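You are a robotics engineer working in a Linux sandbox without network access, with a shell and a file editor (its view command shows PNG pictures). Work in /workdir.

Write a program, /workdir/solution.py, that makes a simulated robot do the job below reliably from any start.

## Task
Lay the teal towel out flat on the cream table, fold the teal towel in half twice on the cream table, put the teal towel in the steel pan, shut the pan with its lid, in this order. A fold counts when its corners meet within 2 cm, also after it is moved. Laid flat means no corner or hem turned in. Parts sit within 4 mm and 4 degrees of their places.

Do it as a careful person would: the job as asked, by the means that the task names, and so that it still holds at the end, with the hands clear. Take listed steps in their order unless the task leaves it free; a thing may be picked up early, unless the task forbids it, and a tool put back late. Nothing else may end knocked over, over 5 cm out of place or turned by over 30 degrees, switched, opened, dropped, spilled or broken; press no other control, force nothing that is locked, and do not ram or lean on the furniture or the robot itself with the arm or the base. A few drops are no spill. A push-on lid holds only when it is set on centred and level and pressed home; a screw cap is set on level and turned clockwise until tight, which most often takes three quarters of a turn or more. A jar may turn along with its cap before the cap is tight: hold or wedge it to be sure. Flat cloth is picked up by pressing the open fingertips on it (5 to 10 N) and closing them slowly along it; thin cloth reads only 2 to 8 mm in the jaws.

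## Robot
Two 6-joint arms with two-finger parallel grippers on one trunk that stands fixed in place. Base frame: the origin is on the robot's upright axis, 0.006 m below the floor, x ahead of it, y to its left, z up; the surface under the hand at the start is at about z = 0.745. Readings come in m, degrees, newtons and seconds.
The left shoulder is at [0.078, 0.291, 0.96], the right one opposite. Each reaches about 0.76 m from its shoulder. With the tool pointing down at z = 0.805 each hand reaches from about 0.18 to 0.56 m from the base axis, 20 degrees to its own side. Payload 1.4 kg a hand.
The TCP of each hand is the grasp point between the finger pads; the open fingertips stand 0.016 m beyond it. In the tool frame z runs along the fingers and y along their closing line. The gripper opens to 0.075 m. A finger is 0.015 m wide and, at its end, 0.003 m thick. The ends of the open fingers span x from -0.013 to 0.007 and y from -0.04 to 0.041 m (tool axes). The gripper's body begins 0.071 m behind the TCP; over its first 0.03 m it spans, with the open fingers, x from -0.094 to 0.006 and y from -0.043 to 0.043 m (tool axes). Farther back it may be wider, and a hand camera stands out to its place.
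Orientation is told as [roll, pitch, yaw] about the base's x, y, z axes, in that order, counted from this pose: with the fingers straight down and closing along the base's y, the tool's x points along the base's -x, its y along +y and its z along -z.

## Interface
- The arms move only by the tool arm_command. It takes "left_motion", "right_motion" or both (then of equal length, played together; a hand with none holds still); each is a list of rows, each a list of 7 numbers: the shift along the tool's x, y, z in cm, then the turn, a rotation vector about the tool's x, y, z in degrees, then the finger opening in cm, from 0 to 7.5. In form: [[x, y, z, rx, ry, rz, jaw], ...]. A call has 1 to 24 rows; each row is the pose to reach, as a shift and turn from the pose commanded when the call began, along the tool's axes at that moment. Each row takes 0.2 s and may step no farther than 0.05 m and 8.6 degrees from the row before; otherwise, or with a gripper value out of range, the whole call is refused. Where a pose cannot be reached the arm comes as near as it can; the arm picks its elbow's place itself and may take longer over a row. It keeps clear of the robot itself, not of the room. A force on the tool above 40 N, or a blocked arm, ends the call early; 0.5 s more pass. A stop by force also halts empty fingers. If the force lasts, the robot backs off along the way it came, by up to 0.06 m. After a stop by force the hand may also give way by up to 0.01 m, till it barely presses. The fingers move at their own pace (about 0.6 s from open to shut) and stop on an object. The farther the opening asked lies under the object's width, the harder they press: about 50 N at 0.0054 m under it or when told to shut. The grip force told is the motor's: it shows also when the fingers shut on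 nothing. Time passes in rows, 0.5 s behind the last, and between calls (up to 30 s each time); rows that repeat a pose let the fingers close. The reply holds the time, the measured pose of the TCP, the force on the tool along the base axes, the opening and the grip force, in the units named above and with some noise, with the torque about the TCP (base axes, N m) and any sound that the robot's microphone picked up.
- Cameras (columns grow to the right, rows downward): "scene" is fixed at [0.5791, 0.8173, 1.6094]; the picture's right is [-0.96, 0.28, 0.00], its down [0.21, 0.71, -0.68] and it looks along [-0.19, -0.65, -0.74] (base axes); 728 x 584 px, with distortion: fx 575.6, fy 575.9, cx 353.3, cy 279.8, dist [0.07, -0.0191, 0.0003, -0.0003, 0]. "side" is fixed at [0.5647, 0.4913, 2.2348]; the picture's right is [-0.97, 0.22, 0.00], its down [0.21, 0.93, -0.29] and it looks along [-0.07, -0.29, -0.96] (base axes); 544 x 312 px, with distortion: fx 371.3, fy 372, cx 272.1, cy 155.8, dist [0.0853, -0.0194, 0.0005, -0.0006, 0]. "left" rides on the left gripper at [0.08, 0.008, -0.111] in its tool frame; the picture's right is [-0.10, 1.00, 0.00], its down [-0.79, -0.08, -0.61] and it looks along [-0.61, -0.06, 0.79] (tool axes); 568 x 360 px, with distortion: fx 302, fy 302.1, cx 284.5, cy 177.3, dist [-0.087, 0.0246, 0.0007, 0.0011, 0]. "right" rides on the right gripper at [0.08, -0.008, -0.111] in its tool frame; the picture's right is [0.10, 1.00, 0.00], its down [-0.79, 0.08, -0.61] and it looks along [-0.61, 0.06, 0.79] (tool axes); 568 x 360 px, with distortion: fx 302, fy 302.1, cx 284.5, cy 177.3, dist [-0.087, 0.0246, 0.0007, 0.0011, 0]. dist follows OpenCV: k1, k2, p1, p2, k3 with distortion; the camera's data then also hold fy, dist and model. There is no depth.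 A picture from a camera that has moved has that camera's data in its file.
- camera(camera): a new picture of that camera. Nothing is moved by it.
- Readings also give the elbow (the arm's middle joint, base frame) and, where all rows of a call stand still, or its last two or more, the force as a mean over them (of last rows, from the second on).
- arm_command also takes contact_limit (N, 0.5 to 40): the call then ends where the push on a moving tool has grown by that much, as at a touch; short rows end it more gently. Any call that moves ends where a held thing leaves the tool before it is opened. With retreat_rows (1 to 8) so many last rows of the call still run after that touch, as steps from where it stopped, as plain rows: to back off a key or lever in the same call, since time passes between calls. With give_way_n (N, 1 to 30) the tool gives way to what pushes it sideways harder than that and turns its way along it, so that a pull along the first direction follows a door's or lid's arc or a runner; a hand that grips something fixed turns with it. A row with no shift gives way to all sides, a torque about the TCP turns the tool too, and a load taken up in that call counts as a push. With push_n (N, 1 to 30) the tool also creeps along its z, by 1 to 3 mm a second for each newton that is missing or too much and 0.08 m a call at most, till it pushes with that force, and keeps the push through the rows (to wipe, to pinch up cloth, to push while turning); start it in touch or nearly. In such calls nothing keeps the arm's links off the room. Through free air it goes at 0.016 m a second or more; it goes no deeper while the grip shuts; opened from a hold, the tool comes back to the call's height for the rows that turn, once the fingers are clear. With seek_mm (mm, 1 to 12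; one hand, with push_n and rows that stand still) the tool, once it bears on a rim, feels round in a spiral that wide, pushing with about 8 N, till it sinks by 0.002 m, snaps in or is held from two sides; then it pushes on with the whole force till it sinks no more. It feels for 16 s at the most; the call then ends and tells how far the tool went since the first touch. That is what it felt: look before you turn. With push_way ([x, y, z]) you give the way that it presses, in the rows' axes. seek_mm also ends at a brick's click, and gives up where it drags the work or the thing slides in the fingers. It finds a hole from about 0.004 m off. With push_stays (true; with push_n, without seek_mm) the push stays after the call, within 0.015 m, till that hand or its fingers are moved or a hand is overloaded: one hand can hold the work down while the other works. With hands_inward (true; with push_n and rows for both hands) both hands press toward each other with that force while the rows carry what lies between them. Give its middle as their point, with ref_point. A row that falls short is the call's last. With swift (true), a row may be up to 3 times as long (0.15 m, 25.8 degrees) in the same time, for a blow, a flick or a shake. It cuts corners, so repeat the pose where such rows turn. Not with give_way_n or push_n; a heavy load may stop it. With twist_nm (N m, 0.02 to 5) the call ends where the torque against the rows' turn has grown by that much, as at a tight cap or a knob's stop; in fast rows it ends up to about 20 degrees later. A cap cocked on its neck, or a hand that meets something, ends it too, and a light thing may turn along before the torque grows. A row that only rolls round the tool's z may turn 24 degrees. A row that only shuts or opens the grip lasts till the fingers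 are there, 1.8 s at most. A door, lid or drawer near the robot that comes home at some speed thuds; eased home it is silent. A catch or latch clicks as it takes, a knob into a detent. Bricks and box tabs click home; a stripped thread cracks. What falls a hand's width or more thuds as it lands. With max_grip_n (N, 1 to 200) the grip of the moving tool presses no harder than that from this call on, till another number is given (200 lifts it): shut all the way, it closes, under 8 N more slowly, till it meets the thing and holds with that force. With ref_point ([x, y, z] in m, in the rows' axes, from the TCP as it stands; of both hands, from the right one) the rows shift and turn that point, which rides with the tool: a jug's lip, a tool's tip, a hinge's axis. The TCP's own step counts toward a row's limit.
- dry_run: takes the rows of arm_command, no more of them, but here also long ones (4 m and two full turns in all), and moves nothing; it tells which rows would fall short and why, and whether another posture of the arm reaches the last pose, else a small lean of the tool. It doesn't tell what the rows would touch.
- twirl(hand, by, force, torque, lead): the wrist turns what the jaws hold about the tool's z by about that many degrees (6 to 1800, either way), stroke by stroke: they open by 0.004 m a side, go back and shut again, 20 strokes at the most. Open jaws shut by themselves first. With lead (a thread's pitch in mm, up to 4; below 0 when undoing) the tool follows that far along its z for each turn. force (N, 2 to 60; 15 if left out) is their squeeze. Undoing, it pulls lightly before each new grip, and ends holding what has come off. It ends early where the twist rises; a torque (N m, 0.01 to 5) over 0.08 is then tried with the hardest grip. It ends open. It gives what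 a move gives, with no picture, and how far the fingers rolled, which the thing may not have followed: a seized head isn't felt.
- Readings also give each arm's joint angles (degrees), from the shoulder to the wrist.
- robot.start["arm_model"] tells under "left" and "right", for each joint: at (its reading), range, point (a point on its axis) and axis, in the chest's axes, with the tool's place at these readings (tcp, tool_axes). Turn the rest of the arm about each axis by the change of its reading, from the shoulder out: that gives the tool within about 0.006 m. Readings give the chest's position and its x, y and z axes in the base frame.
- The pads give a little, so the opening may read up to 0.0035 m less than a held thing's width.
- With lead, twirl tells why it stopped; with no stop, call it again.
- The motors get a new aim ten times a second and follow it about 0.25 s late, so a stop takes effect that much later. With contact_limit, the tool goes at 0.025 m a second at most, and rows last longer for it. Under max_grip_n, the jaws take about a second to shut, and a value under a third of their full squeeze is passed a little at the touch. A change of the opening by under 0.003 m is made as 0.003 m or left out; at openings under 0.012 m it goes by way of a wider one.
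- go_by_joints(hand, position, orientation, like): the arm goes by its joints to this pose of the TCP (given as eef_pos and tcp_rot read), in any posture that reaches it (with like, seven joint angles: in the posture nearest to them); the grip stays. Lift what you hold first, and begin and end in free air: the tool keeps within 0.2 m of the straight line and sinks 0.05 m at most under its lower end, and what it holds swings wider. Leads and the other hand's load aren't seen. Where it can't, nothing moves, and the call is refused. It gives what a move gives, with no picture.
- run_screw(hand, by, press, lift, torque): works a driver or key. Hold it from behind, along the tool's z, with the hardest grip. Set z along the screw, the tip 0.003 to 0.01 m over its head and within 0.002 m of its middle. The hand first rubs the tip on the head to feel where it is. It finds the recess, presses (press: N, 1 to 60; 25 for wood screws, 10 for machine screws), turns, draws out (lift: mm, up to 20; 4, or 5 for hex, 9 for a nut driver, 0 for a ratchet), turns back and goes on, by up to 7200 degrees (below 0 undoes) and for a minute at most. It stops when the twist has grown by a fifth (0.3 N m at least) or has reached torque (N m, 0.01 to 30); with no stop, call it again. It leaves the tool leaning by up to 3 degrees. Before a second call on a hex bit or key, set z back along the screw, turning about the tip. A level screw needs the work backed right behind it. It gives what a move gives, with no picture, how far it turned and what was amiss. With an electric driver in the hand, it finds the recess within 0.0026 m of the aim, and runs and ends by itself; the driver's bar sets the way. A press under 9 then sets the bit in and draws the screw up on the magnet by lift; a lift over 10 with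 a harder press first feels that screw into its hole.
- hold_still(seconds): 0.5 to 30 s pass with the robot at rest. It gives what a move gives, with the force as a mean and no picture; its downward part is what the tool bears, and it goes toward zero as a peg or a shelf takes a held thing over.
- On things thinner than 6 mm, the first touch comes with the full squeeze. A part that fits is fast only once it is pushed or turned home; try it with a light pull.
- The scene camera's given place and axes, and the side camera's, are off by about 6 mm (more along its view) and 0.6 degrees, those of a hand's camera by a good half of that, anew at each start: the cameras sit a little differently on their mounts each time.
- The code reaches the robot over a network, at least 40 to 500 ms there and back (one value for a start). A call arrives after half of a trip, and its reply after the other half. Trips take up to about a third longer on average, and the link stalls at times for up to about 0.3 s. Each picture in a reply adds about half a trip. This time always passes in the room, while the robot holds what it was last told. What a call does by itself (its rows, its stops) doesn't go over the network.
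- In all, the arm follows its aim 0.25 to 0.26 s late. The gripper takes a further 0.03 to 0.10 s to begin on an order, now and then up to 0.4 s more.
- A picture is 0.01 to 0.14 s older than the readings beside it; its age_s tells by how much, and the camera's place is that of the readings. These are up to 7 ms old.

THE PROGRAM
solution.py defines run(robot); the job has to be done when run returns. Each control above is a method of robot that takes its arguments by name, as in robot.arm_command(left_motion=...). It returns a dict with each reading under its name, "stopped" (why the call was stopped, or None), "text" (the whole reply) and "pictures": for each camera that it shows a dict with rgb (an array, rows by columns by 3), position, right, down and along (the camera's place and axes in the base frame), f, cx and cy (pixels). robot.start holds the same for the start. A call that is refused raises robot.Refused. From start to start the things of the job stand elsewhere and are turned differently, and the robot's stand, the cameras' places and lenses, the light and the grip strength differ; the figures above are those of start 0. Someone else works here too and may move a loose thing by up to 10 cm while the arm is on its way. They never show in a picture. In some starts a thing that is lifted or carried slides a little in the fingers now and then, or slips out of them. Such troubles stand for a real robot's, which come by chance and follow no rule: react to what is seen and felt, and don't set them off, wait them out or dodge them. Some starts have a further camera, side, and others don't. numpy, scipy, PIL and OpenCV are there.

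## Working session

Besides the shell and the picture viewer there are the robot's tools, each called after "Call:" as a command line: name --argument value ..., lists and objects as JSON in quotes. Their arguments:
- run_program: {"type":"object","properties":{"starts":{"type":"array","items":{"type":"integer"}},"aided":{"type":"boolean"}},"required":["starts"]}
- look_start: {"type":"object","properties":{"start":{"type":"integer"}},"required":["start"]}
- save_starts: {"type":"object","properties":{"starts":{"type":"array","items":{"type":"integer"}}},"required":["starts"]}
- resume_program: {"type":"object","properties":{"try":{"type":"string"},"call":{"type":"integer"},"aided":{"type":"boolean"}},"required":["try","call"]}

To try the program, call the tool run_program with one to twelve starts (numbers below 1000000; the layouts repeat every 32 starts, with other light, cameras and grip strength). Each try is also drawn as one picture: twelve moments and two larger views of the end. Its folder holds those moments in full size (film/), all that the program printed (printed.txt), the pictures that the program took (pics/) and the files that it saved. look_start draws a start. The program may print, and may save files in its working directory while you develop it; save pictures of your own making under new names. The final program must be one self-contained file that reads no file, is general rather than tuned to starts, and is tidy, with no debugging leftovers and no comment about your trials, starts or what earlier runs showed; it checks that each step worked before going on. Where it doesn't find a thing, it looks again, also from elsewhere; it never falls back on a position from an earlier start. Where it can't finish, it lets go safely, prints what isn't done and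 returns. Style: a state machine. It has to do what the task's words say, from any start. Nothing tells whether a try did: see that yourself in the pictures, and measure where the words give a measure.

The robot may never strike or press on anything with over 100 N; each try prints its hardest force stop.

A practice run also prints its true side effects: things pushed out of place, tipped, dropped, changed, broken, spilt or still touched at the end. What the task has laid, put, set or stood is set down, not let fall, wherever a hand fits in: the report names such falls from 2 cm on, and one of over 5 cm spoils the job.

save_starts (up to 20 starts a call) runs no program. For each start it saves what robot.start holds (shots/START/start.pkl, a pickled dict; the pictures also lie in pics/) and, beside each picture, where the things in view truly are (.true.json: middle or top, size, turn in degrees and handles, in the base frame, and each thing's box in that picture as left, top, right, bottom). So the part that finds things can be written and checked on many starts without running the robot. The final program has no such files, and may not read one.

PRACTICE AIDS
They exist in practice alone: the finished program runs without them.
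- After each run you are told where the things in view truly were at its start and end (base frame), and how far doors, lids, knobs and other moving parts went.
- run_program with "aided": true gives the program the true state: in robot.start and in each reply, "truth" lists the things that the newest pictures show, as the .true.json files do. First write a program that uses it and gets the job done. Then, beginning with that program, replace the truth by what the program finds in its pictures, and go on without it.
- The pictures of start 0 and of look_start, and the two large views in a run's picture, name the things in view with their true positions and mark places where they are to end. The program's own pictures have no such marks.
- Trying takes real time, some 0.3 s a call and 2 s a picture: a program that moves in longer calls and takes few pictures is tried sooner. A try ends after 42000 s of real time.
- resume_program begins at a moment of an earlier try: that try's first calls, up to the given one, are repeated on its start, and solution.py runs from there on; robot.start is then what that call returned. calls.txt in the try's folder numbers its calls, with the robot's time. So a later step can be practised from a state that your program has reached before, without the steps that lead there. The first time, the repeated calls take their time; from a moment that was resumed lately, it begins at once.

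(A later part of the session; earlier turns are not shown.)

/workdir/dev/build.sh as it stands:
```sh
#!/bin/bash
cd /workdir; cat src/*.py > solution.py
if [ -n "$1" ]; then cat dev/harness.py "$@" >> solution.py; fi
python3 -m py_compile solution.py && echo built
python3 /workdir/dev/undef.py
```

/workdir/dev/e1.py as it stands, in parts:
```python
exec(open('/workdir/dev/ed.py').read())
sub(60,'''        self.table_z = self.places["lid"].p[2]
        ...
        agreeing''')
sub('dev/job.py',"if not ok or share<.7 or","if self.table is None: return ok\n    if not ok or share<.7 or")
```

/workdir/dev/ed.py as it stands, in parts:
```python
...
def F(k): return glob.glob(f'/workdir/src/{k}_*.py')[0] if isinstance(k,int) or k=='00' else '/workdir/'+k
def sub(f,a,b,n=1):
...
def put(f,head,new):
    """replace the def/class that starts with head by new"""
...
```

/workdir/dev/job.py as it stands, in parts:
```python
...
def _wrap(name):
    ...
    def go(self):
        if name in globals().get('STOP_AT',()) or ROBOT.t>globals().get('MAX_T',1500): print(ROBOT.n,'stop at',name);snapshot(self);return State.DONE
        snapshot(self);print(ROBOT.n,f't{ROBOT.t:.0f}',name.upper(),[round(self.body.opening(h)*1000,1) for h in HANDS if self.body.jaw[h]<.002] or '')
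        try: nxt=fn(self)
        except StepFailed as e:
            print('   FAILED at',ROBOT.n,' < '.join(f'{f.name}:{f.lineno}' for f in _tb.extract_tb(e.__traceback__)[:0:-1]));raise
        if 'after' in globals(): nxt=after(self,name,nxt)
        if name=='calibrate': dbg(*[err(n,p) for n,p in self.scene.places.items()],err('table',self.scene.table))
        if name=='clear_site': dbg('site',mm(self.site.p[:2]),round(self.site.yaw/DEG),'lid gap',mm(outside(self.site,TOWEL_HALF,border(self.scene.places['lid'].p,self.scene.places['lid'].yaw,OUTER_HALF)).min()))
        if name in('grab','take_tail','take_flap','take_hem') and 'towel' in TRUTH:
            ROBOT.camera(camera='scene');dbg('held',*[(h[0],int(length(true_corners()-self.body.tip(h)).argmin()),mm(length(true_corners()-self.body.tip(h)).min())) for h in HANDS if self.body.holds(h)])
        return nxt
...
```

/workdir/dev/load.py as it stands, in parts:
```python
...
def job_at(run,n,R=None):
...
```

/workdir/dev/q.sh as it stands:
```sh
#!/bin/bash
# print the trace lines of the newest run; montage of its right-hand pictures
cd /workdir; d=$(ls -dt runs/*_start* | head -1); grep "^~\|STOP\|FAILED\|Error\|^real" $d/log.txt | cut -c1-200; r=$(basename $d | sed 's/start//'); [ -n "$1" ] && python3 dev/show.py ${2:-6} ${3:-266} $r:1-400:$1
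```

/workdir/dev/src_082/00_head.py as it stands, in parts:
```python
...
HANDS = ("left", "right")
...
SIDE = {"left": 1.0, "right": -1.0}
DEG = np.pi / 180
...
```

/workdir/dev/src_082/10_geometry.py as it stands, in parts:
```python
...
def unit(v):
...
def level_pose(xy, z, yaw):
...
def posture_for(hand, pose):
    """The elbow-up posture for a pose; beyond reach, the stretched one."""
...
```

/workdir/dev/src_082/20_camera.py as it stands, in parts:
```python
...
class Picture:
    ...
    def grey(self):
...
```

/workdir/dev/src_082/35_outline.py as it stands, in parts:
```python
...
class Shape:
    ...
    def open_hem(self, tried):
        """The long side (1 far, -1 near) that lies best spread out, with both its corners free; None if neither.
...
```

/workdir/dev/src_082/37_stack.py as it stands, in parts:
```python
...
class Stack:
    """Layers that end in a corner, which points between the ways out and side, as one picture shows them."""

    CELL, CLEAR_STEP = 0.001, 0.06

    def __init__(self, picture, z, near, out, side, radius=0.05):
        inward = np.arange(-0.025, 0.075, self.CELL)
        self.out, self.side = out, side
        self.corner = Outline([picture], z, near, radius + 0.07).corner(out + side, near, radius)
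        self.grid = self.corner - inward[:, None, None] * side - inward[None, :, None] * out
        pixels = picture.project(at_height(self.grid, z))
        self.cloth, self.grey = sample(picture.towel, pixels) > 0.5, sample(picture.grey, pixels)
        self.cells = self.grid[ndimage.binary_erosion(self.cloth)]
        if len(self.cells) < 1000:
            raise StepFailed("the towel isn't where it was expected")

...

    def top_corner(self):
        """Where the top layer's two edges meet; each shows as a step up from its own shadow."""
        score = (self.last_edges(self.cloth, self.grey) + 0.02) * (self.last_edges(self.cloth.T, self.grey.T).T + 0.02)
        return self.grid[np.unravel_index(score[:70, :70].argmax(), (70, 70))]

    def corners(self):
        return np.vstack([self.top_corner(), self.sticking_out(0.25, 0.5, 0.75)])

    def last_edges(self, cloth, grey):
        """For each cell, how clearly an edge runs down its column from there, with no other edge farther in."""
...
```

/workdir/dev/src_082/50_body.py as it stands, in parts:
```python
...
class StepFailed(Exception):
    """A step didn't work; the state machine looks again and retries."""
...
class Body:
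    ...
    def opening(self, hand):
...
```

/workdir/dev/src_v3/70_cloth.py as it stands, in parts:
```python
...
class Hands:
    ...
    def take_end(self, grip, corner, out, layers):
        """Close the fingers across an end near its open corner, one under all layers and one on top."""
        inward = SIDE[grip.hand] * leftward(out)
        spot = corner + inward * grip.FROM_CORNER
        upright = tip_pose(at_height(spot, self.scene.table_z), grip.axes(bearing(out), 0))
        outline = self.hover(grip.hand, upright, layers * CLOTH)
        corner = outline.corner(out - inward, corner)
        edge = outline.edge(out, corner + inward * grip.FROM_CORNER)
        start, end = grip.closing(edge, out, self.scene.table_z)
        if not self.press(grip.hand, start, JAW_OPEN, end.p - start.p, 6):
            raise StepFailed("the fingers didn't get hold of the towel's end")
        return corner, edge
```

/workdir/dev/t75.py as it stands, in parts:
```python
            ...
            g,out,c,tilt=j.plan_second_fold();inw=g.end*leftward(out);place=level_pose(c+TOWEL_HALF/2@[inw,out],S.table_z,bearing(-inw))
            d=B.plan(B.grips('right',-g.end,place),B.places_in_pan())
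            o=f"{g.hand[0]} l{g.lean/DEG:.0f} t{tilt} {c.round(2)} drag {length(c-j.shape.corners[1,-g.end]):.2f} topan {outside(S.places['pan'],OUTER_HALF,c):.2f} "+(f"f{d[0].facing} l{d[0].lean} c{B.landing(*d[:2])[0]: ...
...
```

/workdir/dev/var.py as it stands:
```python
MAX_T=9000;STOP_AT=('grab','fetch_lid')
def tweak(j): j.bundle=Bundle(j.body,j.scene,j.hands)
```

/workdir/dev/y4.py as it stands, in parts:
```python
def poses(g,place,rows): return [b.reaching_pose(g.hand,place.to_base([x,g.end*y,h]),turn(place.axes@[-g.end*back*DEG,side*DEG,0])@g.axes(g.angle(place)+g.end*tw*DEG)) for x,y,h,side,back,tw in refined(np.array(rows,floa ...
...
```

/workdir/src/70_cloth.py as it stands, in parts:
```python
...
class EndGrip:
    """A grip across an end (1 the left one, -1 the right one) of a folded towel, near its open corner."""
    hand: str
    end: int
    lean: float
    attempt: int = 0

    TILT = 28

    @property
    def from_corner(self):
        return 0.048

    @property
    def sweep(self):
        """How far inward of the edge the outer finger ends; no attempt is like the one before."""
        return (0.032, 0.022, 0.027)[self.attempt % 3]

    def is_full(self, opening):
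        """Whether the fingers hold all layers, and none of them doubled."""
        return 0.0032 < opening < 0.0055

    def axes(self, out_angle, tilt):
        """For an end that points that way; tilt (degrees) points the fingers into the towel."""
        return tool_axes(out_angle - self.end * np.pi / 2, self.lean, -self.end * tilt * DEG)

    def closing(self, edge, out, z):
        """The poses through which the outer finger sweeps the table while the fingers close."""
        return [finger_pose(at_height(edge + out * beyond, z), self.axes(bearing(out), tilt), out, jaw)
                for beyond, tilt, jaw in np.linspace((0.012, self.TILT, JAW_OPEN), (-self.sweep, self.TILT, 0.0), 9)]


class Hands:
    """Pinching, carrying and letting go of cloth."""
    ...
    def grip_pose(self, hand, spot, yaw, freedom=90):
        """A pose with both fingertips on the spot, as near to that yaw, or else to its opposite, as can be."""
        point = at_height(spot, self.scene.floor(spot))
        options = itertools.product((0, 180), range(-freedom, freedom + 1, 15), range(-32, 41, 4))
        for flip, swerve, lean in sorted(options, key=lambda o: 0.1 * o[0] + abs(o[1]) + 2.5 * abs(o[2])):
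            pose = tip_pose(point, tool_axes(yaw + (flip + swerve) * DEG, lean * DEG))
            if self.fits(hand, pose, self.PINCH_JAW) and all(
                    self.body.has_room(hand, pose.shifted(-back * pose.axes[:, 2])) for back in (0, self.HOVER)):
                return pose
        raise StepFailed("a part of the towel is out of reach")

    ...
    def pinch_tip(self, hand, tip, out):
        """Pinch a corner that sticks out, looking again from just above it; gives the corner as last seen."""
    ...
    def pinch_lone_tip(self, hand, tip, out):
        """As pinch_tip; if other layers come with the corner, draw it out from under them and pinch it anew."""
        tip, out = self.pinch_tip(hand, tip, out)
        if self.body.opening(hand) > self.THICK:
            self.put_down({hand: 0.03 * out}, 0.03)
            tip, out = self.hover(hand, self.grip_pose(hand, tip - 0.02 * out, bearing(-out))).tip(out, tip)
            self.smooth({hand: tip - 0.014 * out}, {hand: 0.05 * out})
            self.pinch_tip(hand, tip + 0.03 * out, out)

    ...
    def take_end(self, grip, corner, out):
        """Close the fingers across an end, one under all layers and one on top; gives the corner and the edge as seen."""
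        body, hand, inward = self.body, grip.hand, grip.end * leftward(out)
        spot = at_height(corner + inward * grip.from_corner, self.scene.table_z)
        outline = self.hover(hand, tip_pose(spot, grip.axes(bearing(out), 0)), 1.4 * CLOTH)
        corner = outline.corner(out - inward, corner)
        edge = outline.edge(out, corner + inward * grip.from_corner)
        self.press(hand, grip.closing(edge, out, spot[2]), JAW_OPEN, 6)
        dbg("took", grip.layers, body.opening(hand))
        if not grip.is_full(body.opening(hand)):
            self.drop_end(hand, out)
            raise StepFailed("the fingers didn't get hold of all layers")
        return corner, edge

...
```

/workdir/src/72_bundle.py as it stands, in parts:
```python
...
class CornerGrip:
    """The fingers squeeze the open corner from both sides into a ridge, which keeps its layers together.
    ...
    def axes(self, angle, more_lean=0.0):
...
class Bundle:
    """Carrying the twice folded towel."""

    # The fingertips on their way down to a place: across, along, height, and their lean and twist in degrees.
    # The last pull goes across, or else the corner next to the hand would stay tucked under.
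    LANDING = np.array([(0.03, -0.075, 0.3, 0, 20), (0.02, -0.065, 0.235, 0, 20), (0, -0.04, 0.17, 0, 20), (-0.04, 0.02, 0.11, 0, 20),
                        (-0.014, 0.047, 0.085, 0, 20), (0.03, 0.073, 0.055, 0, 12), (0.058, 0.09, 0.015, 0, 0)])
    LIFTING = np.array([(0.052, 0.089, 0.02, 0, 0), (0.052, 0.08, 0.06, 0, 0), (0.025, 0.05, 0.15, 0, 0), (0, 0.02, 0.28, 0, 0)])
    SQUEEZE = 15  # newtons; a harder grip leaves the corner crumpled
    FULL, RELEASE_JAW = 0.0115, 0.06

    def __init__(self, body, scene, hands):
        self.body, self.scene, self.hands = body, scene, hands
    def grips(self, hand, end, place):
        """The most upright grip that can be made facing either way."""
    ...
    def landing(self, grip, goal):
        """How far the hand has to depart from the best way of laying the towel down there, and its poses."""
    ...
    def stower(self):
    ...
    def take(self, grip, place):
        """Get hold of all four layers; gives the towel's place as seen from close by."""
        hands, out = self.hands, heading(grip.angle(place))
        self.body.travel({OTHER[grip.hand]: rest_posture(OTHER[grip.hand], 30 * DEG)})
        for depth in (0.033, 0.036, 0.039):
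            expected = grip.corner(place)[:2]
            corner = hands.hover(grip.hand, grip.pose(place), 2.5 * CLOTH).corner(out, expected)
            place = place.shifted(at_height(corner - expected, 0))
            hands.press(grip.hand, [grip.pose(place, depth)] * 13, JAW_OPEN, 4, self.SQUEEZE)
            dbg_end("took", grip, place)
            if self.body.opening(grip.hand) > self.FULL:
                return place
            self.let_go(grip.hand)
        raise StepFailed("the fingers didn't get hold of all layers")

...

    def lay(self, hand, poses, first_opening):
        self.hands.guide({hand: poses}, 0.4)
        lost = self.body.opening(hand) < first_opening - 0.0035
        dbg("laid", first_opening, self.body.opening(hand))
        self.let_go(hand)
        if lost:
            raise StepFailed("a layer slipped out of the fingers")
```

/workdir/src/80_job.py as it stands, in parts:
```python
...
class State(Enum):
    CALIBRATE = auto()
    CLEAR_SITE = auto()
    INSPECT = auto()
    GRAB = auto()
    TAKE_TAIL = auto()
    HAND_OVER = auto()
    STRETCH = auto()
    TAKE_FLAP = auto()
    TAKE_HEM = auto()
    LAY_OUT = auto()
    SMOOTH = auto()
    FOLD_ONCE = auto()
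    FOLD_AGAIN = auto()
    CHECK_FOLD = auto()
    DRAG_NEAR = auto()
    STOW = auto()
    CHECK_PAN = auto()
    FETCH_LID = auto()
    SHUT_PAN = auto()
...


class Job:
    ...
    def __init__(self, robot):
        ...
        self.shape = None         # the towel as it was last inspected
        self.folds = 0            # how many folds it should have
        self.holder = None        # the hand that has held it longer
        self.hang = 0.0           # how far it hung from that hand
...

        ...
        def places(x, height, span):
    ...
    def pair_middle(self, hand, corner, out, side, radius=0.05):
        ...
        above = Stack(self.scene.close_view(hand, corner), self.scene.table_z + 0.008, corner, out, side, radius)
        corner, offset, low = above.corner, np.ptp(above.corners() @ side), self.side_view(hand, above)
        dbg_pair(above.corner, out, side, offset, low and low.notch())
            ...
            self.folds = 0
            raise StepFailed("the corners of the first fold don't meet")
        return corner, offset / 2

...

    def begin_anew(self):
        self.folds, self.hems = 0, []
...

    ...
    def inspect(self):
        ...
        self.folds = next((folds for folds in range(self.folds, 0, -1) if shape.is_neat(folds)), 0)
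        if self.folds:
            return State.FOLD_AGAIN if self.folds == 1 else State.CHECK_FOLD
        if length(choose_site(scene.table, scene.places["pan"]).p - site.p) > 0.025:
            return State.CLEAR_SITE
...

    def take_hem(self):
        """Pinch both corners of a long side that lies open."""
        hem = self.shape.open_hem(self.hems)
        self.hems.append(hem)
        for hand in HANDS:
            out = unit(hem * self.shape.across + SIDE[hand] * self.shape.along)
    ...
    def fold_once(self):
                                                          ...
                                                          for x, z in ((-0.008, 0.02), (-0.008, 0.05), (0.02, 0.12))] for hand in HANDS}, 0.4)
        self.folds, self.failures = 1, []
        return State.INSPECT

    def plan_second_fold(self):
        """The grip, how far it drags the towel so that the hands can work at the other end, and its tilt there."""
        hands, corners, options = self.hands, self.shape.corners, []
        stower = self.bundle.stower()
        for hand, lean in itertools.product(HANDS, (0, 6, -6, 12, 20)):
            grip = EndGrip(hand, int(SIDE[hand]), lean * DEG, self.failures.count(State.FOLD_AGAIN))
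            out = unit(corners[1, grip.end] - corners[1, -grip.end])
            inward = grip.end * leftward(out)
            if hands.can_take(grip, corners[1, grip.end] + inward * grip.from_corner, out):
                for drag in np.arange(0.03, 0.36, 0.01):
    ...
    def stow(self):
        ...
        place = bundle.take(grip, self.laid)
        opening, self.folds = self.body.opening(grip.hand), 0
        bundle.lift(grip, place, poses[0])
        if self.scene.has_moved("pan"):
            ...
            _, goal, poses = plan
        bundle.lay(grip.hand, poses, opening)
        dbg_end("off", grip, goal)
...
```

Call:
resume_program --try "095_start8" --call 275 --aided true

```text
start 8: the program ran to its end; ended at 595 s after 53 calls; force stops 0; side effects: none; picture: runs/097_start8/film.png
truly, at the start (base frame, m): teal towel middle [0.359, 0.004, 0.754], its own corners [[0.449, 0.057, 0.735], [0.354, -0.08, 0.734], [0.424, -0.041, 0.757], [0.253, 0.111, 0.734]], 25% lying open; cream table top [0.524, 0.01, 0.731], turned -84.0 degrees; steel pan top [0.532, -0.296, 0.735], turned 1.0 degrees; steel pan middle [0.532, -0.296, 0.761], turned 1.0 degrees; clear pan lid middle [0.536, 0.352, 0.751], turned 111.0 degrees
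truly, at the end (base frame, m): teal towel middle [0.536, -0.286, 0.748], its own corners [[0.46, -0.18, 0.765], [0.457, -0.189, 0.742], [0.454, -0.196, 0.738], [0.464, -0.193, 0.779]], 26% lying open; cream table top [0.524, 0.01, 0.731], turned -84.0 degrees; steel pan top [0.532, -0.296, 0.735], turned 1.0 degrees; steel pan middle [0.532, -0.296, 0.761], turned 1.0 degrees; clear pan lid middle [0.401, 0.514, 0.751], turned 96.0 degrees
```

```bash
cd /workdir; dev/q.sh; python3 dev/show.py 7 220 097_8:21-200:sz
```

```text
~20 took o20.6 72,115,53 -43,109,5 -55,-104,4 82,-79,11 sides 115 213 139 194 h 56 19
~24 hang o16.1 93,-106,169 54,-75,329 -54,-149,223 -12,-205,150 sides 50 131 70 144 h 342 238
~26   down o15.8 116,-134,86 -4,-86,82 -49,-152,104 32,-221,8 sides 129 80 107 121 h 198 98
~30   laid o14.6 75,108,51 -51,105,10 -54,-104,30 86,-84,14 sides 126 209 142 192 h 57 20
~33 hang o14.6 58,-199,173 38,-138,314 -96,-193,257 -69,-257,150 sides 65 146 70 139 h 337 241
~35   down o14.6 53,-199,70 29,-145,223 -102,-195,147 -72,-259,42 sides 60 140 71 138 h 240 137
~39   laid o14.4 75,105,49 -51,111,8 -82,-87,18 66,-89,23 sides 126 201 148 194 h 58 20
~42 hang o13.2 38,-72,316 -106,-75,258 -107,-138,149 31,-134,174 sides 144 63 138 63 h 340 240
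~44   down o13.2 10,-52,97 -109,-75,101 -105,-133,23 36,-129,29 sides 122 58 141 81 h 200 92
~48   laid o13.0 75,104,49 -47,123,12 -84,-89,15 58,-88,28 sides 123 216 142 193 h 60 20
~50  off o60.5 lat 5 2 -1 -5 | long -6 1 9 -4 | z 8 12 35 49 | G 17
~51 off o60.5 68,122,35 -66,124,12 -86,-90,11 56,-98,25 sides 134 214 143 221 h 54 18
real 290 cpu 2
```

```bash
cd /workdir; python3 dev/show.py 7 220 097_8:21-53:szr
```

```text
(no output)
```

View /workdir/dev/t.png

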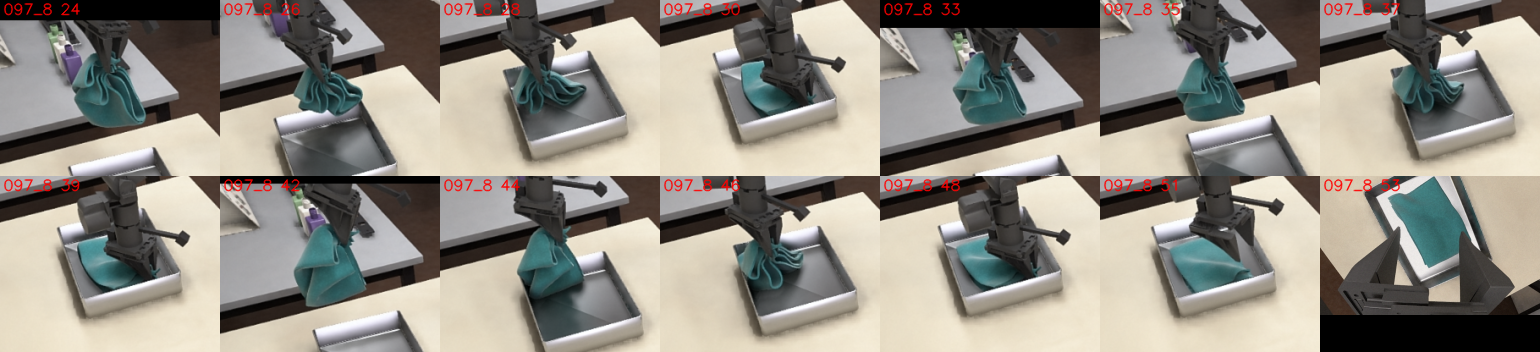

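```bash
cd /workdir
cat > /tmp/e.py <<'E'
exec(open('/workdir/dev/ed.py').read())
s=open(F(72)).read();a=s.index('    # The last pull');b=s.index('    LIFTING')
s=s[:a]+'''    # The towel trails in over the rim, and the last pull goes across; else a corner would stay tucked under.
    LANDING = np.array([(0.015, -0.13, 0.3, 0, 10), (0.015, -0.13, 0.17, 0, 10), (-0.005, -0.06, 0.142, 0, 10),
                        (-0.04, 0.02, 0.11, 0, 15), (-0.014, 0.047, 0.085, 0, 18), (0.03, 0.075, 0.055, 0, 11),
                        (0.06, 0.097, 0.015, 0, 0)])
'''+s[b:]
open(F(72),'w').write(s)
sub(72,"self.body.opening(hand) < first_opening - 0.0035","self.body.opening(hand) < self.FULL - 0.001")
sub(72,", first_opening):","):");sub(72,"first_opening, ","")
sub(80,"        opening, self.folds = self.body.opening(grip.hand), 0\n","        self.folds = 0\n")
sub(80,"poses, opening)","poses)")
sub(80,"self.folds, self.failures = 1, []","self.folds, self.failures, self.hems = 1, [], []")
sub('dev/t75.py',",B.places_in_pan()","")
E
python3 /tmp/e.py; python3 dev/t67.py 079 082 | sed 's/\. / /g;s/\.\]/]/g;s/  */ /g'
```

```text
1 225 o13.6 gap[9 8] cz[1 7] z 0 z 1 z 18 [32 -5 -1] [43 -7 10]
1 258 o 6.7 gap[15 11] cz[1 7] z 0 z 0 z 21 [ 23 -28 -7] [44 -5 22]
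1 291 o 6.9 gap[14 9] cz[1 5] z 0 z 0 z 21 [37 -6 5] [43 -3 24]
1 537 o 3.9 gap[11 10] cz[1 6] z 0 z 5 z 18 [ 34 -10 6] [42 -7 13]
1 894 o 3.9 gap[14 12] cz[ 4 13] z 0 z 3 z 22 [34 -5 7] [40 -1 13]
1 1149 o 3.9 gap[10 8] cz[3 9] z 0 z 6 z 22 [37 -8 3] [41 -2 12]
10 224 o 4.0 gap[5 8] cz[3 8] z 2 z 5 z 19 [ 37 -11 7] [40 3 -5]
10 259 o 4.0 gap[ 8 10] cz[3 8] z 2 z 5 z 24 [ 37 -13 3] [43 2 -3]
10 472 o 4.0 gap[7 6] cz[3 8] z 2 z 8 z 22 [ 36 -10 7] [42 -7 11]
10 507 o 4.0 gap[10 7] cz[ 5 10] z 2 z 6 z 23 [34 -5 10] [41 -2 18]
11 692 o 3.9 gap[8 9] cz[ 4 18] z 1 z 2 z 24 [ 35 -25 -9] [36 2 5]
11 727 o 4.0 gap[11 11] cz[ 6 21] z 1 z 4 z 23 [ 34 -22 -10] [35 0 11]
11 1176 o 3.9 gap[13 8] cz[1 7] z 1 z 8 z 20 [ 32 -11 -14] [39 -9 -9]
15 256 o 4.1 gap[ 5 10] cz[0 6] z -2 z 2 z 24 [37 -6 12] [47 -1 16]
17 243 o 4.0 gap[11 11] cz[ 4 10] z 0 z 4 z 19 [ 32 -10 7] [38 -7 12]
19 235 o 4.0 gap[13 13] cz[3 8] z 1 z 6 z 20 [ 33 -20 -2] [41 -2 15]
19 786 o 3.7 gap[10 12] cz[ 4 12] z 1 z 4 z 22 [ 32 -14 -2] [42 2 19]
20 430 o 4.0 gap[6 7] cz[ 5 10] z -0 z 1 z 22 [34 -8 6] [40 -5 10]
22 235 o 4.0 gap[9 5] cz[2 8] z -1 z 1 z 26 [ 45 -20 2] [41 6 14]
3 229 o 4.0 gap[11 15] cz[1 8] z -2 z 6 z 18 [34 -9 -1] [46 -3 10]
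4 322 o 4.4 gap[9 5] cz[0 7] z -1 z 1 z 21 [ 32 -16 0] [ 37 -13 11]
4 527 o13.3 gap[5 6] cz[0 5] z -1 z 3 z 17 [ 18 -34 -2] [ 40 -14 22]
4 560 o 5.9 gap[1 4] cz[0 3] z -1 z -1 z 22 [ 31 -16 2] [41 -3 37]
4 593 o 5.9 gap[6 9] cz[0 5] z -1 z 1 z 22 [ 33 -17 3] [43 -4 32]
4 748 o 4.1 gap[6 6] cz[2 7] z -1 z 5 z 20 [ 35 -26 4] [ 35 -12 5]
5 218 o 4.2 gap[10 8] cz[2 7] z -1 z -0 z 26 [ 39 -23 0] [42 -4 18]
5 570 o13.4 gap[8 9] cz[ 2 14] z -1 z 2 z 19 [ 36 -20 8] [40 0 24]
5 602 o 5.4 gap[7 9] cz[ 3 18] z -1 z 3 z 21 [36 -3 15] [33 0 34]
5 637 o 5.8 gap[13 10] cz[ 6 14] z -1 z 2 z 25 [37 -7 11] [38 2 27]
5 799 o 4.2 gap[7 8] cz[ 2 10] z -1 z -1 z 26 [34 -8 -1] [44 -2 7]
5 1042 o 4.2 gap[6 9] cz[2 9] z -1 z 5 z 23 [ 35 -10 3] [44 -3 11]
7 295 o 4.3 gap[ 9 10] cz[ 5 16] z -2 z 4 z 20 [32 -1 14] [38 2 24]
7 576 o 4.3 gap[11 9] cz[ 3 17] z -2 z 6 z 18 [33 -6 6] [41 3 10]
7 1137 o 4.3 gap[9 9] cz[1 6] z 0 z 8 z 23 [32 11 1] [43 9 5]
12 248 o 4.4 gap[8 7] cz[1 7] z -1 z -1 z 21 [ 27 -22 2] [32 -1 24]
12 284 o 4.4 gap[7 7] cz[1 7] z 2 z 6 z 24 [36 22 -3] [42 10 -1]
12 715 o 4.1 gap[10 8] cz[ 6 11] z -1 z 1 z 22 [ 40 -20 2] [37 -1 18]
12 1055 o 3.7 gap[14 10] cz[1 6] z -1 z 5 z 23 [ 34 -19 -1] [33 5 3]
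13 295 o 4.3 gap[7 9] cz[1 3] z -0 z 3 z 21 [31 12 0] [41 13 13]
14 674 o 5.6 gap[11 11] cz[2 8] z -0 z 1 z 22 [44 -7 7] [41 -9 12]
14 707 o 5.7 gap[13 11] cz[2 8] z 0 z 2 z 21 [ 45 -11 0] [ 38 -12 9]
14 740 o 5.6 gap[11 10] cz[2 8] z -0 z -0 z 20 [ 36 -20 -3] [ 36 -11 5]
14 899 o13.9 gap[10 10] cz[ 4 11] z -0 z 2 z 20 [ 40 -26 7] [42 -7 22]
14 931 o 5.7 gap[9 8] cz[ 2 11] z -0 z 3 z 18 [ 40 -23 8] [44 3 31]
14 964 o 5.9 gap[10 10] cz[ 2 11] z -0 z 2 z 21 [ 37 -20 12] [40 3 28]
16 223 o16.5 gap[12 9] cz[ 4 10] z -0 z -0 z 19 [ 39 -14 12] [ 42 -10 16]
16 425 o16.1 gap[11 9] cz[3 9] z -0 z 2 z 16 [ 35 -24 9] [ 39 -11 20]
16 795 o 5.8 gap[ 8 10] cz[3 9] z -0 z 2 z 18 [44 -3 -5] [48 5 15]
16 828 o 6.0 gap[14 10] cz[3 8] z -0 z 1 z 19 [42 -3 6] [49 10 23]
16 862 o 5.4 gap[12 11] cz[ 3 10] z -0 z 2 z 22 [ 33 -32 -6] [50 -5 17]
2 238 o14.1 gap[9 9] cz[1 5] z 1 z 3 z 20 [ 26 -24 4] [40 -5 18]
2 271 o 5.8 gap[6 9] cz[1 5] z 0 z 3 z 20 [ 31 -25 2] [43 -2 30]
2 304 o 6.1 gap[ 9 11] cz[1 6] z 1 z 2 z 17 [ 28 -21 11] [28 2 35]
21 287 o 6.6 gap[8 8] cz[ 7 11] z -0 z 1 z 26 [37 1 28] [24 -1 28]
21 320 o 6.4 gap[7 4] cz[ 9 13] z -0 z 1 z 22 [ 38 -20 15] [29 -2 37]
21 353 o 6.4 gap[8 5] cz[ 5 14] z -0 z 1 z 25 [ 41 -19 15] [29 0 38]
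21 513 o 4.8 gap[6 6] cz[ 3 14] z -0 z 5 z 23 [ 36 -28 4] [41 -2 18]
21 794 o 4.2 gap[9 9] cz[ 6 18] z -0 z 4 z 22 [ 25 -13 4] [38 0 17]
27 251 o 4.6 gap[10 8] cz[3 9] z 1 z 2 z 21 [ 31 -20 -2] [33 1 14]
27 797 o 3.9 gap[ 8 10] cz[3 9] z 1 z 2 z 24 [35 -8 6] [40 0 15]
52 378 o 4.3 gap[12 12] cz[ 2 10] z 1 z 9 z 22 [36 8 7] [40 0 15]
6 468 o 4.2 gap[ 9 13] cz[4 7] z 2 z 8 z 19 [ 34 -11 4] [ 38 -10 14]
6 713 o 4.2 gap[10 11] cz[ 4 13] z 2 z 9 z 19 [ 37 -16 9] [38 0 18]
8 217 o 4.3 gap[7 5] cz[ 4 11] z 1 z 1 z 25 [36 -7 10] [39 8 19]
8 498 o 4.1 gap[9 9] cz[4 9] z 1 z 1 z 25 [ 33 -26 -4] [36 14 10]
9 358 o 4.2 gap[6 6] cz[1 7] z -2 z 4 z 22 [41 25 4] [43 8 20]
```

```bash
cd /workdir; cat dev/t65.py | head -20; python3 dev/t65.py 078 079 082 | sed 's/, /,/g' | cut -c1-150
```

```text
exec(open('/workdir/dev/load.py').read())
# fold 2: sources of the lateral error
for k in sys.argv[1:]:
 for run in runs(k):
    L=open(f'/workdir/runs/{run}/log.txt').read();R=None
    for m in re.finditer(r'^ *(\d+) pair (\d+) (\w+).*\n.*took.*\n.*\n *(\d+) fold2 (\w+) (.*)depth (\d+) aside (\d+) open (\S+)\n *(\d+) pair (\d+) (\w+).*\n *(\d+) held2',L,re.M):
        n,hand,d,a,nd=int(m[4]),m[5],int(m[7]),int(m[8]),int(m[13]);f=lambda *v:max(int(x) for x in v if x!='None')/2;um,lm=f(m[2],m[3]),f(m[11],m[12])
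        job,R=job_at(run,n,R);b=job.body;z=job.scene.table_z
        T=lambda i:next((np.array(x['own_corners']) for x in R.c[i][2].get('truth') or [] if 'towel' in x['name']),None)
        def tip(i): b.readings=R.c[i][2];return b.tip(hand)[:2]
        nc=[i for i in range(n+1,nd) if R.c[i][0]=='camera'][0]
        F=T(nd+2);k4=np.argsort(F[:,2]);F=F[k4,:2];C=T(nc)[k4,:2];D=T(nd)[k4,:2];G=T(n-3)[k4,:2];B=T(int(m[1]))[k4,:2]
        if spread(F)>.05: continue
        c=job.shape.corners;e=SIDE[hand];out=unit(c[1,e]-c[1,-e]);far=-e*leftward(out)
        tg=Stack(picture_at(R,b,nc),z+.008,C[:2].mean(0),-out,far).corner
        g=lambda v:'%3d'%np.round(1000*np.asarray(v)@far)
        print(f"{run[9:]:2} err{g(F[2:].mean(0)-F[:2].mean(0))} | aim{g(tg-far*lm/1000-C[:2].mean(0))} lowmove{g((C-F)[:2].mean(0))} tip{g(tip(nd)-tg+far*(a+lm-um+2)/1000)} | a-um {a-um:4.1f} true before{g(B[2:].mean(0)-tip(n-3))} gripped{g(G[2:].mean(0)-tip(n-3))} down{g(D[2:].mean(0)-tip(nd))} final{g(F[2:].mean(0)-tip(nd))} {m[6]}")
24 err  1 | aim -3 lowmove  1 tip  0 | a-um 36.5 true before 37 gripped 38 down 38 final 41 0 -20 [453,49] 
1  err -4 | aim -4 lowmove  1 tip  1 | a-um 41.0 true before 41 gripped 38 down 39 final 40 0 -30 [457,119] 
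10 err  9 | aim -2 lowmove  1 tip  2 | a-um 33.0 true before 33 gripped 40 down 42 final 44 0 -25 [460,67] 
10 err -1 | aim  0 lowmove  1 tip  0 | a-um 39.0 true before 36 gripped 37 down 38 final 40 0 -25 [465,77] 
11 err -4 | aim -2 lowmove  0 tip  0 | a-um 36.5 true before 34 gripped 33 down 37 final 37 12 -20 [457,9] 
11 err  3 | aim  1 lowmove  0 tip  0 | a-um 36.0 true before 36 gripped 37 down 39 final 40 12 -20 [456,3] 
15 err -3 | aim -2 lowmove  0 tip -1 | a-um 42.0 true before 46 gripped 42 down 40 final 45 0 -25 [457,78] 
17 err 11 | aim 12 lowmove  1 tip  1 | a-um 44.5 true before 40 gripped 35 down 38 final 42 0 -35 [447,124] 
19 err  2 | aim -3 lowmove  1 tip  4 | a-um 41.5 true before 43 gripped 37 down 29 final 44 0 -20 [462,93] 
20 err -6 | aim -1 lowmove  2 tip  1 | a-um 41.5 true before 38 gripped 37 down 32 final 36 0 -30 [464,107] 
22 err  5 | aim -3 lowmove  1 tip  2 | a-um 37.5 true before 43 gripped 43 down 44 final 44 0 -30 [456,96] 
3  err -7 | aim -7 lowmove  1 tip  2 | a-um 41.5 true before 42 gripped 40 down 37 final 41 0 -30 [457,115] 
4  err -5 | aim -3 lowmove  0 tip  4 | a-um 42.0 true before 41 gripped 34 down 33 final 38 0 -35 [443,105] 
4  err  6 | aim -1 lowmove  0 tip  4 | a-um 33.5 true before 34 gripped 35 down 39 final 39 0 -30 [454,93] 
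5  err 16 | aim  8 lowmove  2 tip  4 | a-um 43.5 true before 45 gripped 41 down 45 final 48 0 -25 [455,74] 
5  err  6 | aim  6 lowmove  1 tip  0 | a-um 39.0 true before 40 gripped 39 down 40 final 41 0 -25 [453,71] 
7  err -3 | aim  0 lowmove  1 tip  0 | a-um 43.0 true before 40 gripped 36 down 33 final 41 0 -15 [457,54] 
7  err -1 | aim  0 lowmove  0 tip  1 | a-um 38.5 true before 33 gripped 37 down 31 final 38 0 -15 [461,53] 
7  err -3 | aim  0 lowmove  0 tip  2 | a-um 39.5 true before 39 gripped 38 down 38 final 37 0 -15 [459,-54] 
12 err  3 | aim -3 lowmove  0 tip  0 | a-um 35.0 true before 35 gripped 39 down 41 final 43 6 -10 [450,22] 
12 err -4 | aim -4 lowmove -1 tip -4 | a-um 30.5 true before 36 gripped 33 down 31 final 37 0 -30 [457,116] 
13 err -3 | aim -4 lowmove  1 tip -1 | a-um 39.0 true before 41 gripped 36 down 39 final 42 0 -35 [455,-122] 
21 err -1 | aim -2 lowmove  0 tip -3 | a-um 37.5 true before 38 gripped 38 down 42 final 43 0 -35 [453,128] 
21 err -8 | aim -2 lowmove  0 tip -3 | a-um 35.5 true before 31 gripped 32 down 31 final 34 0 -35 [459,126] 
27 err -3 | aim -3 lowmove  0 tip  1 | a-um 39.0 true before 39 gripped 38 down 38 final 41 0 -30 [465,101] 
52 err -3 | aim -2 lowmove  0 tip -1 | a-um 39.0 true before 37 gripped 38 down 37 final 40 0 -40 [460,-133] 
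6  err -2 | aim -1 lowmove  0 tip  0 | a-um 42.0 true before 43 gripped 36 down 40 final 43 0 -30 [458,135] 
6  err -4 | aim  0 lowmove  1 tip -3 | a-um 41.5 true before 39 gripped 37 down 39 final 42 0 -30 [458,135] 
8  err -2 | aim  1 lowmove  2 tip -6 | a-um 38.5 true before 39 gripped 37 down 38 final 42 0 -30 [458,117] 
8  err -4 | aim -1 lowmove  1 tip -2 | a-um 42.5 true before 42 gripped 34 down 40 final 42 0 -30 [455,107] 
9  err  3 | aim -1 lowmove  2 tip  3 | a-um 37.5 true before 39 gripped 42 down 37 final 38 0 -40 [453,-133] 
```

```bash
cd /workdir; grep -h " pair " runs/082_start*/log.txt | awk '{ $1="";$2=""; print }' | sed 's/, /,/g' | sort -n | uniq | tr '\n' ';'; grep " pair [23][0-9] " runs/082_start*/log.txt | cut -c6-70
```

```text
  0 1 [[2,0],[-1,-1]];  1 0 [[6,4],[4,4]];  1 1 [[3,-2],[1,3]];  1 1 [[5,-3],[2,-3]];  1 2 [[1,-4],[2,-1]];  1 3 [[1,3],[-2,2]];  1 4 [[-5,0],[-1,1]];  1 4 [[2,0],[6,-1]];  1 5 [[-4,13],[1,10]];  1 8 [[-4,7],[2,4]];  2 0 [[2,1],[-2,-1]];  2 0 [[2,6],[-1,6]];  2 1 [[0,3],[-1,2]];  2 1 [[6,-4],[4,-2]];  2 13 [[-8,1],[1,1]];  2 2 [[3,-2],[4,-2]];  2 2 [[6,-3],[2,-2]];  2 4 [[1,2],[2,2]];  2 8 [[-6,1],[-1,-1]];  2 9 [[-10,0],[-1,0]];  2 9 [[-7,2],[-2,-1]];  3 1 [[1,3],[1,3]];  3 1 [[3,1],[2,2]];  3 13 [[-11,2],[0,4]];  3 14 [[-8,5],[3,2]];  4 0 [[5,-3],[-1,-3]];  4 3 [[0,5],[0,1]];  4 3 [[4,0],[2,4]];  4 3 [[6,-3],[1,0]];  5 0 [[5,-4],[-2,-3]];  5 3 [[4,-3],[-3,-3]];  5 7 [[-3,6],[1,4]];  6 6 [[-3,2],[3,-2]];  7 2 [[2,1],[-7,2]];  9 2 [[2,-4],[1,0]];  10 4 [[3,12],[-9,15]];  10 6 [[4,1],[-8,3]];  10 9 [[2,1],[-8,3]];  11 0 [[1,1],[-11,4]];  11 0 [[4,-2],[2,0]];  11 1 [[2,-3],[2,1]];  11 2 [[3,-2],[2,-1]];  11 4 [[-2,0],[1,2]];  12 3 [[1,1],[-13,1]];  12 5 [[3,2],[-10,5]];  29 3 [[4,-5],[4,0]];  30 3 [[0,-4],[1,-1]];  30 5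 [[0,-1],[4,-3]];  31 4 [[-1,-2],[2,0]];  32 0 [[4,-1],[1,1]];082_start14/log.txt:     211 pair 30 5 [[0, -1], [4, -3]]
082_start16/log.txt:     244 pair 30 3 [[0, -4], [1, -1]]
082_start16/log.txt:     446 pair 32 0 [[4, -1], [1, 1]]
082_start16/log.txt:     615 pair 31 4 [[-1, -2], [2, 0]]
082_start27/log.txt:     274 pair 29 3 [[4, -5], [4, 0]]
```

```bash
cd /workdir; cat > /tmp/e.py <<'E'
exec(open('/workdir/dev/ed.py').read())
put(37,'def top_corner','''
    def top_corner(self, reach):
        """Where the top layer's two edges meet, no farther in than that; each shows as a step up from its own shadow."""
        score = (self.last_edges(self.cloth, self.grey) + 0.02) * (self.last_edges(self.cloth.T, self.grey.T).T + 0.02)
        count = round((self.MARGIN + reach) / self.CELL)
        return self.grid[np.unravel_index(score[:count, :count].argmax(), (count, count))]
''')
sub(37,"def corners(self):","def corners(self, reach=0.045):");sub(37,"self.top_corner()","self.top_corner(reach)")
sub(37,"CELL, CLEAR_STEP = 0.001, 0.06","CELL, MARGIN, CLEAR_STEP = 0.001, 0.025, 0.06");sub(37,"np.arange(-0.025, 0.075","np.arange(-self.MARGIN, 0.075")
sub(80,"above.corners() @ side","above.corners(0.024) @ side")
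sub(80,"""            self.folds = 0
            raise StepFailed("the corners of""","""            raise StepFailed("the corners of""")
sub(80,"    FOLD_AGAIN = auto()\n","    UNFOLD = auto()\n    FOLD_AGAIN = auto()\n")
sub(80,"    def plan_second_fold",'''    def unfold(self):
        """Pinch the corners of the upper layer alone, to lay the doubled towel out again."""
        self.folds, self.hems = 0, []
        self.pinch_hem(1)
        if max(map(self.body.opening, HANDS)) > Hands.THICK:
            raise StepFailed("the lower layer came along")
        return State.LAY_OUT

    def plan_second_fold''')
put(80,'def take_hem','''
    def take_hem(self):
        self.pinch_hem(self.shape.open_hem(self.hems))
        return State.LAY_OUT
''')
sub(80,"    def begin_anew",'''    def pinch_hem(self, hem):
        """Pinch both corners of a long side."""
        self.hems.append(hem)
        for hand in HANDS:
            out = unit(hem * self.shape.across + SIDE[hand] * self.shape.along)
            self.hands.pinch_tip(hand, self.shape.corners[hem, SIDE[hand]], out)

    def begin_anew''')
sub(80,"""        if self.folds:
            return State.FOLD_AGAIN if self.folds == 1 else State.CHECK_FOLD
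""","""        if self.folds == 2:
            return State.CHECK_FOLD
        if self.folds == 1:
            return State.UNFOLD if State.FOLD_AGAIN in self.failures else State.FOLD_AGAIN
""")
sub(80,", lean * DEG, self.failures.count(State.FOLD_AGAIN))",", lean * DEG)")
s=open(F(70)).read();a=s.index('    attempt: int');b=s.index('    def axes(self, out_angle')
s=s[:a]+'''
    TILT = 28
    FROM_CORNER, SWEEP = 0.048, 0.03  # along the end; how far inward of the edge the outer finger ends
    OPENINGS = (0.0032, 0.0053)       # with both layers, and neither of them doubled

'''+s[b:]
s=s.replace("self.sweep","self.SWEEP").replace("grip.from_corner","grip.FROM_CORNER").replace("not grip.is_full(body.opening(hand))","not grip.OPENINGS[0] < body.opening(hand) < grip.OPENINGS[1]").replace('"took", grip.layers,','"took 2",').replace("of a folded towel, near","of the doubled towel, near").replace("under all layers","under both layers").replace("hold of all layers","hold of both layers")
open(F(70),'w').write(s)
sub(80,"grip.from_corner","grip.FROM_CORNER",9)
sub('dev/job.py',"'take_hem')","'take_hem','unfold')")
E
python3 /tmp/e.py; echo "MAX_T=1500" > dev/var.py; dev/build.sh dev/var.py dev/job.py;  python3 dev/t75.py 082 079 078 | cut -c1-70 | paste - -; cat dev/brief.py
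```

```text
built
undefined set() set() unused set()
12 l l0 t-40 [0.45 0.16] drag 0.27 topan 0.33 RELAY 0.3s	13 r l0 t-35 [ 0.46 -0.12] drag 0.32 topan 0.26 f1 l0 c20 0.1s
14 l l0 t-30 [0.47 0.14] drag 0.26 topan 0.33 RELAY 0.2s	16 l l0 t-35 [0.45 0.14] drag 0.30 topan 0.37 RELAY 0.2s
2 l l0 t-40 [0.46 0.19] drag 0.27 topan 0.33 RELAY 0.2s	21 r l0 t-20 [ 0.45 -0.03] drag 0.33 topan 0.23 f1 l0 c27 0.4s
27 l l0 t-40 [0.47 0.15] drag 0.30 topan 0.38 RELAY 0.3s	52 r l0 t-40 [ 0.46 -0.13] drag 0.22 topan 0.31 f1 l0 c20 0.1s
6 l l0 t-40 [0.46 0.18] drag 0.26 topan 0.35 RELAY 0.4s	8 l l0 t-35 [0.46 0.14] drag 0.26 topan 0.28 RELAY 0.2s
9 r l0 t-40 [ 0.45 -0.13] drag 0.19 topan 0.39 RELAY 0.2s	1 l l0 t-40 [0.46 0.17] drag 0.25 topan 0.29 RELAY 0.2s
10 l l0 t-40 [0.46 0.15] drag 0.27 topan 0.34 RELAY 0.4s	11 l l6 t-10 [ 0.46 -0.  ] drag 0.27 topan 0.28 f-1 l0 c0 0.3s
15 l l0 t-25 [0.46 0.08] drag 0.25 topan 0.27 RELAY 0.2s	17 l l0 t-20 [0.44 0.04] drag 0.15 topan 0.21 f-1 l0 c0 0.2s
19 l l0 t-40 [0.46 0.2 ] drag 0.31 topan 0.37 RELAY 0.2s	20 l l0 t-40 [0.46 0.16] drag 0.21 topan 0.23 RELAY 0.3s
22 r l0 t-20 [ 0.46 -0.07] drag 0.35 topan 0.14 f1 l0 c26 0.3s	3 l l0 t-40 [0.46 0.16] drag 0.25 topan 0.28 RELAY 0.3s
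4 l l0 t-40 [0.44 0.13] drag 0.27 topan 0.26 RELAY 0.3s	5 l l0 t-20 [0.46 0.04] drag 0.25 topan 0.29 f-1 l0 c0 0.2s
7 l l0 t-15 [0.46 0.05] drag 0.29 topan 0.35 RELAY 0.2s	24 l l0 t-15 [0.45 0.03] drag 0.26 topan 0.32 f-1 l0 c0 0.2s
import sys,glob,re
AB=dict(CALIBRATE='cal',CLEAR_SITE='cs',INSPECT='I',GRAB='G',TAKE_TAIL='t',HAND_OVER='h',STRETCH='S',TAKE_FLAP='flap',TAKE_HEM='hem',LAY_OUT='L',SMOOTH='sm',FOLD_ONCE='F1',FOLD_AGAIN='F2',RECOVER='',CHECK_FOLD='cf',CHECK_PAN='cp')
for f in sorted(glob.glob(f'/workdir/runs/{sys.argv[1]}_*/log.txt'),key=lambda f:int(f.split('start')[1].split('/')[0])):
    o=[]
    for l in open(f):
        m=re.match(r'(\d+) t(\d+) ([A-Z_]+)',l)
        if m:o.append(AB.get(m[3],m[3].lower())+('@'+m[1] if m[3] in('FOLD_ONCE','FOLD_AGAIN','STOW','SHUT_PAN','LAY_OUT') else ''))
        elif ' shape ' in l:
            t=l.split('| ')[1].strip();o[-1]+='('+(t.split()[1] if t.startswith(('open','GAP')) else ','.join(re.findall(r'\[(-?\d+)',t)[:2]) if t else l.split('area ')[1].split()[0])+')'
        elif ' stack ' in l:x=l.split();o[-1]+='<'+x[2]+('/'+x[4] if len(x)>4 else '')+'>'
        elif ' pair ' in l:x=l.split();o[-1]+=f'<{x[2]},{x[3][:2]}>'
        elif ' fold2 ' in l:o[-1]+='d'+l.split('depth ')[1].split()[0]
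        elif ' took ' in l:o[-1]+='o%.1f'%(1000*float(l.split()[-1]))
        elif ' span ' in l:o[-1]+=l.split()[-1][1:4]
        elif 'FAILED' in l:o.append('!'+l.split()[2]+':'+l.split()[3].split(':')[0])
        elif ' laid ' in l and 'GAP' in l:o[-1]+='('+l.split()[4]+')'
        elif ' LID ' in l:o.append(re.sub(r' \[\[.*','',l.split('LID')[1].strip()))
        elif 'Error' in l:o.append(l.strip())
    print(f.split('start')[1].split('/')[0]+':',*[x for x in o if x])
```

```bash
cd /workdir; cat > /tmp/e.py <<'E'
exec(open('/workdir/dev/ed.py').read())
s=open(F(70)).read();a=s.index('\n    TILT = 28');b=s.index('    def axes(self, out_angle')
s=s[:a]+'''    sweep: float  # how far inward of the edge the outer finger ends

    TILT, FROM_CORNER = 28, 0.048

'''+s[b:]
s=s.replace("self.SWEEP","self.sweep").replace("grip.OPENINGS[0]","0.0032").replace("grip.OPENINGS[1]","self.THICK")
open(F(70),'w').write(s)
sub(80,"int(SIDE[hand]), lean * DEG)","int(SIDE[hand]), lean * DEG, sweep)")
sub(80,"        stower = self.bundle.stower()\n","        stower, sweep = self.bundle.stower(), (0.032, 0.027, 0.022)[self.visits[State.FOLD_AGAIN] % 3]\n")
sub('dev/brief.py',"        elif ' took ' in l:o","        elif ' took o' in l or ' off o' in l:x=l.split();o[-1]+=(x[2] if x[1]=='took' else '')+('('+x[4]+')' if len(x)>4 else '')\n        elif ' took ' in l:o")
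sub('dev/brief.py',"CHECK_PAN='cp'","CHECK_PAN='cp',DRAG_NEAR='drag',UNFOLD='unf'")
E
python3 /tmp/e.py; dev/build.sh dev/var.py dev/job.py; cat > /tmp/t.py <<'E'
exec(open('/workdir/dev/load.py').read())
j,R=job_at('082_start9',387);B=Bundle(j.body,j.scene,j.hands);S=j.scene;pan=S.places['pan']
for f in (1,-1):
  for y in (0,np.pi):
    g=CornerGrip('right',1,f,0);goal=level_pose(pan.p,pan.p[2],pan.yaw+y);o=[]
    for r in B.LANDING:
        try:p=B.poses(g,goal,[r])[0];o.append(round(posture_for('right',p)[5]/DEG))
        except StepFailed:o.append('x')
    print(f,round(goal.yaw/DEG),o,B.landing(g,goal)[0])
print(list(B.grips('right',1,level_pose([.38,-.24],S.table_z,0))))
E
python3 /tmp/t.py
```

```text
built
undefined set() set() unused set()
1 24 ['x', 'x', 'x', 'x', 'x', 'x', 'x'] inf
1 -156 [-1, -1, 13, 21, 15, 15, 22] 20.0
-1 24 [24, 25, 19, 4, 4, 19, 'x'] 53.00608965859287
-1 -156 ['x', 'x', 'x', 'x', 'x', 'x', 'x'] inf
[CornerGrip(hand='right', end=1, facing=1, lean=0)]
```

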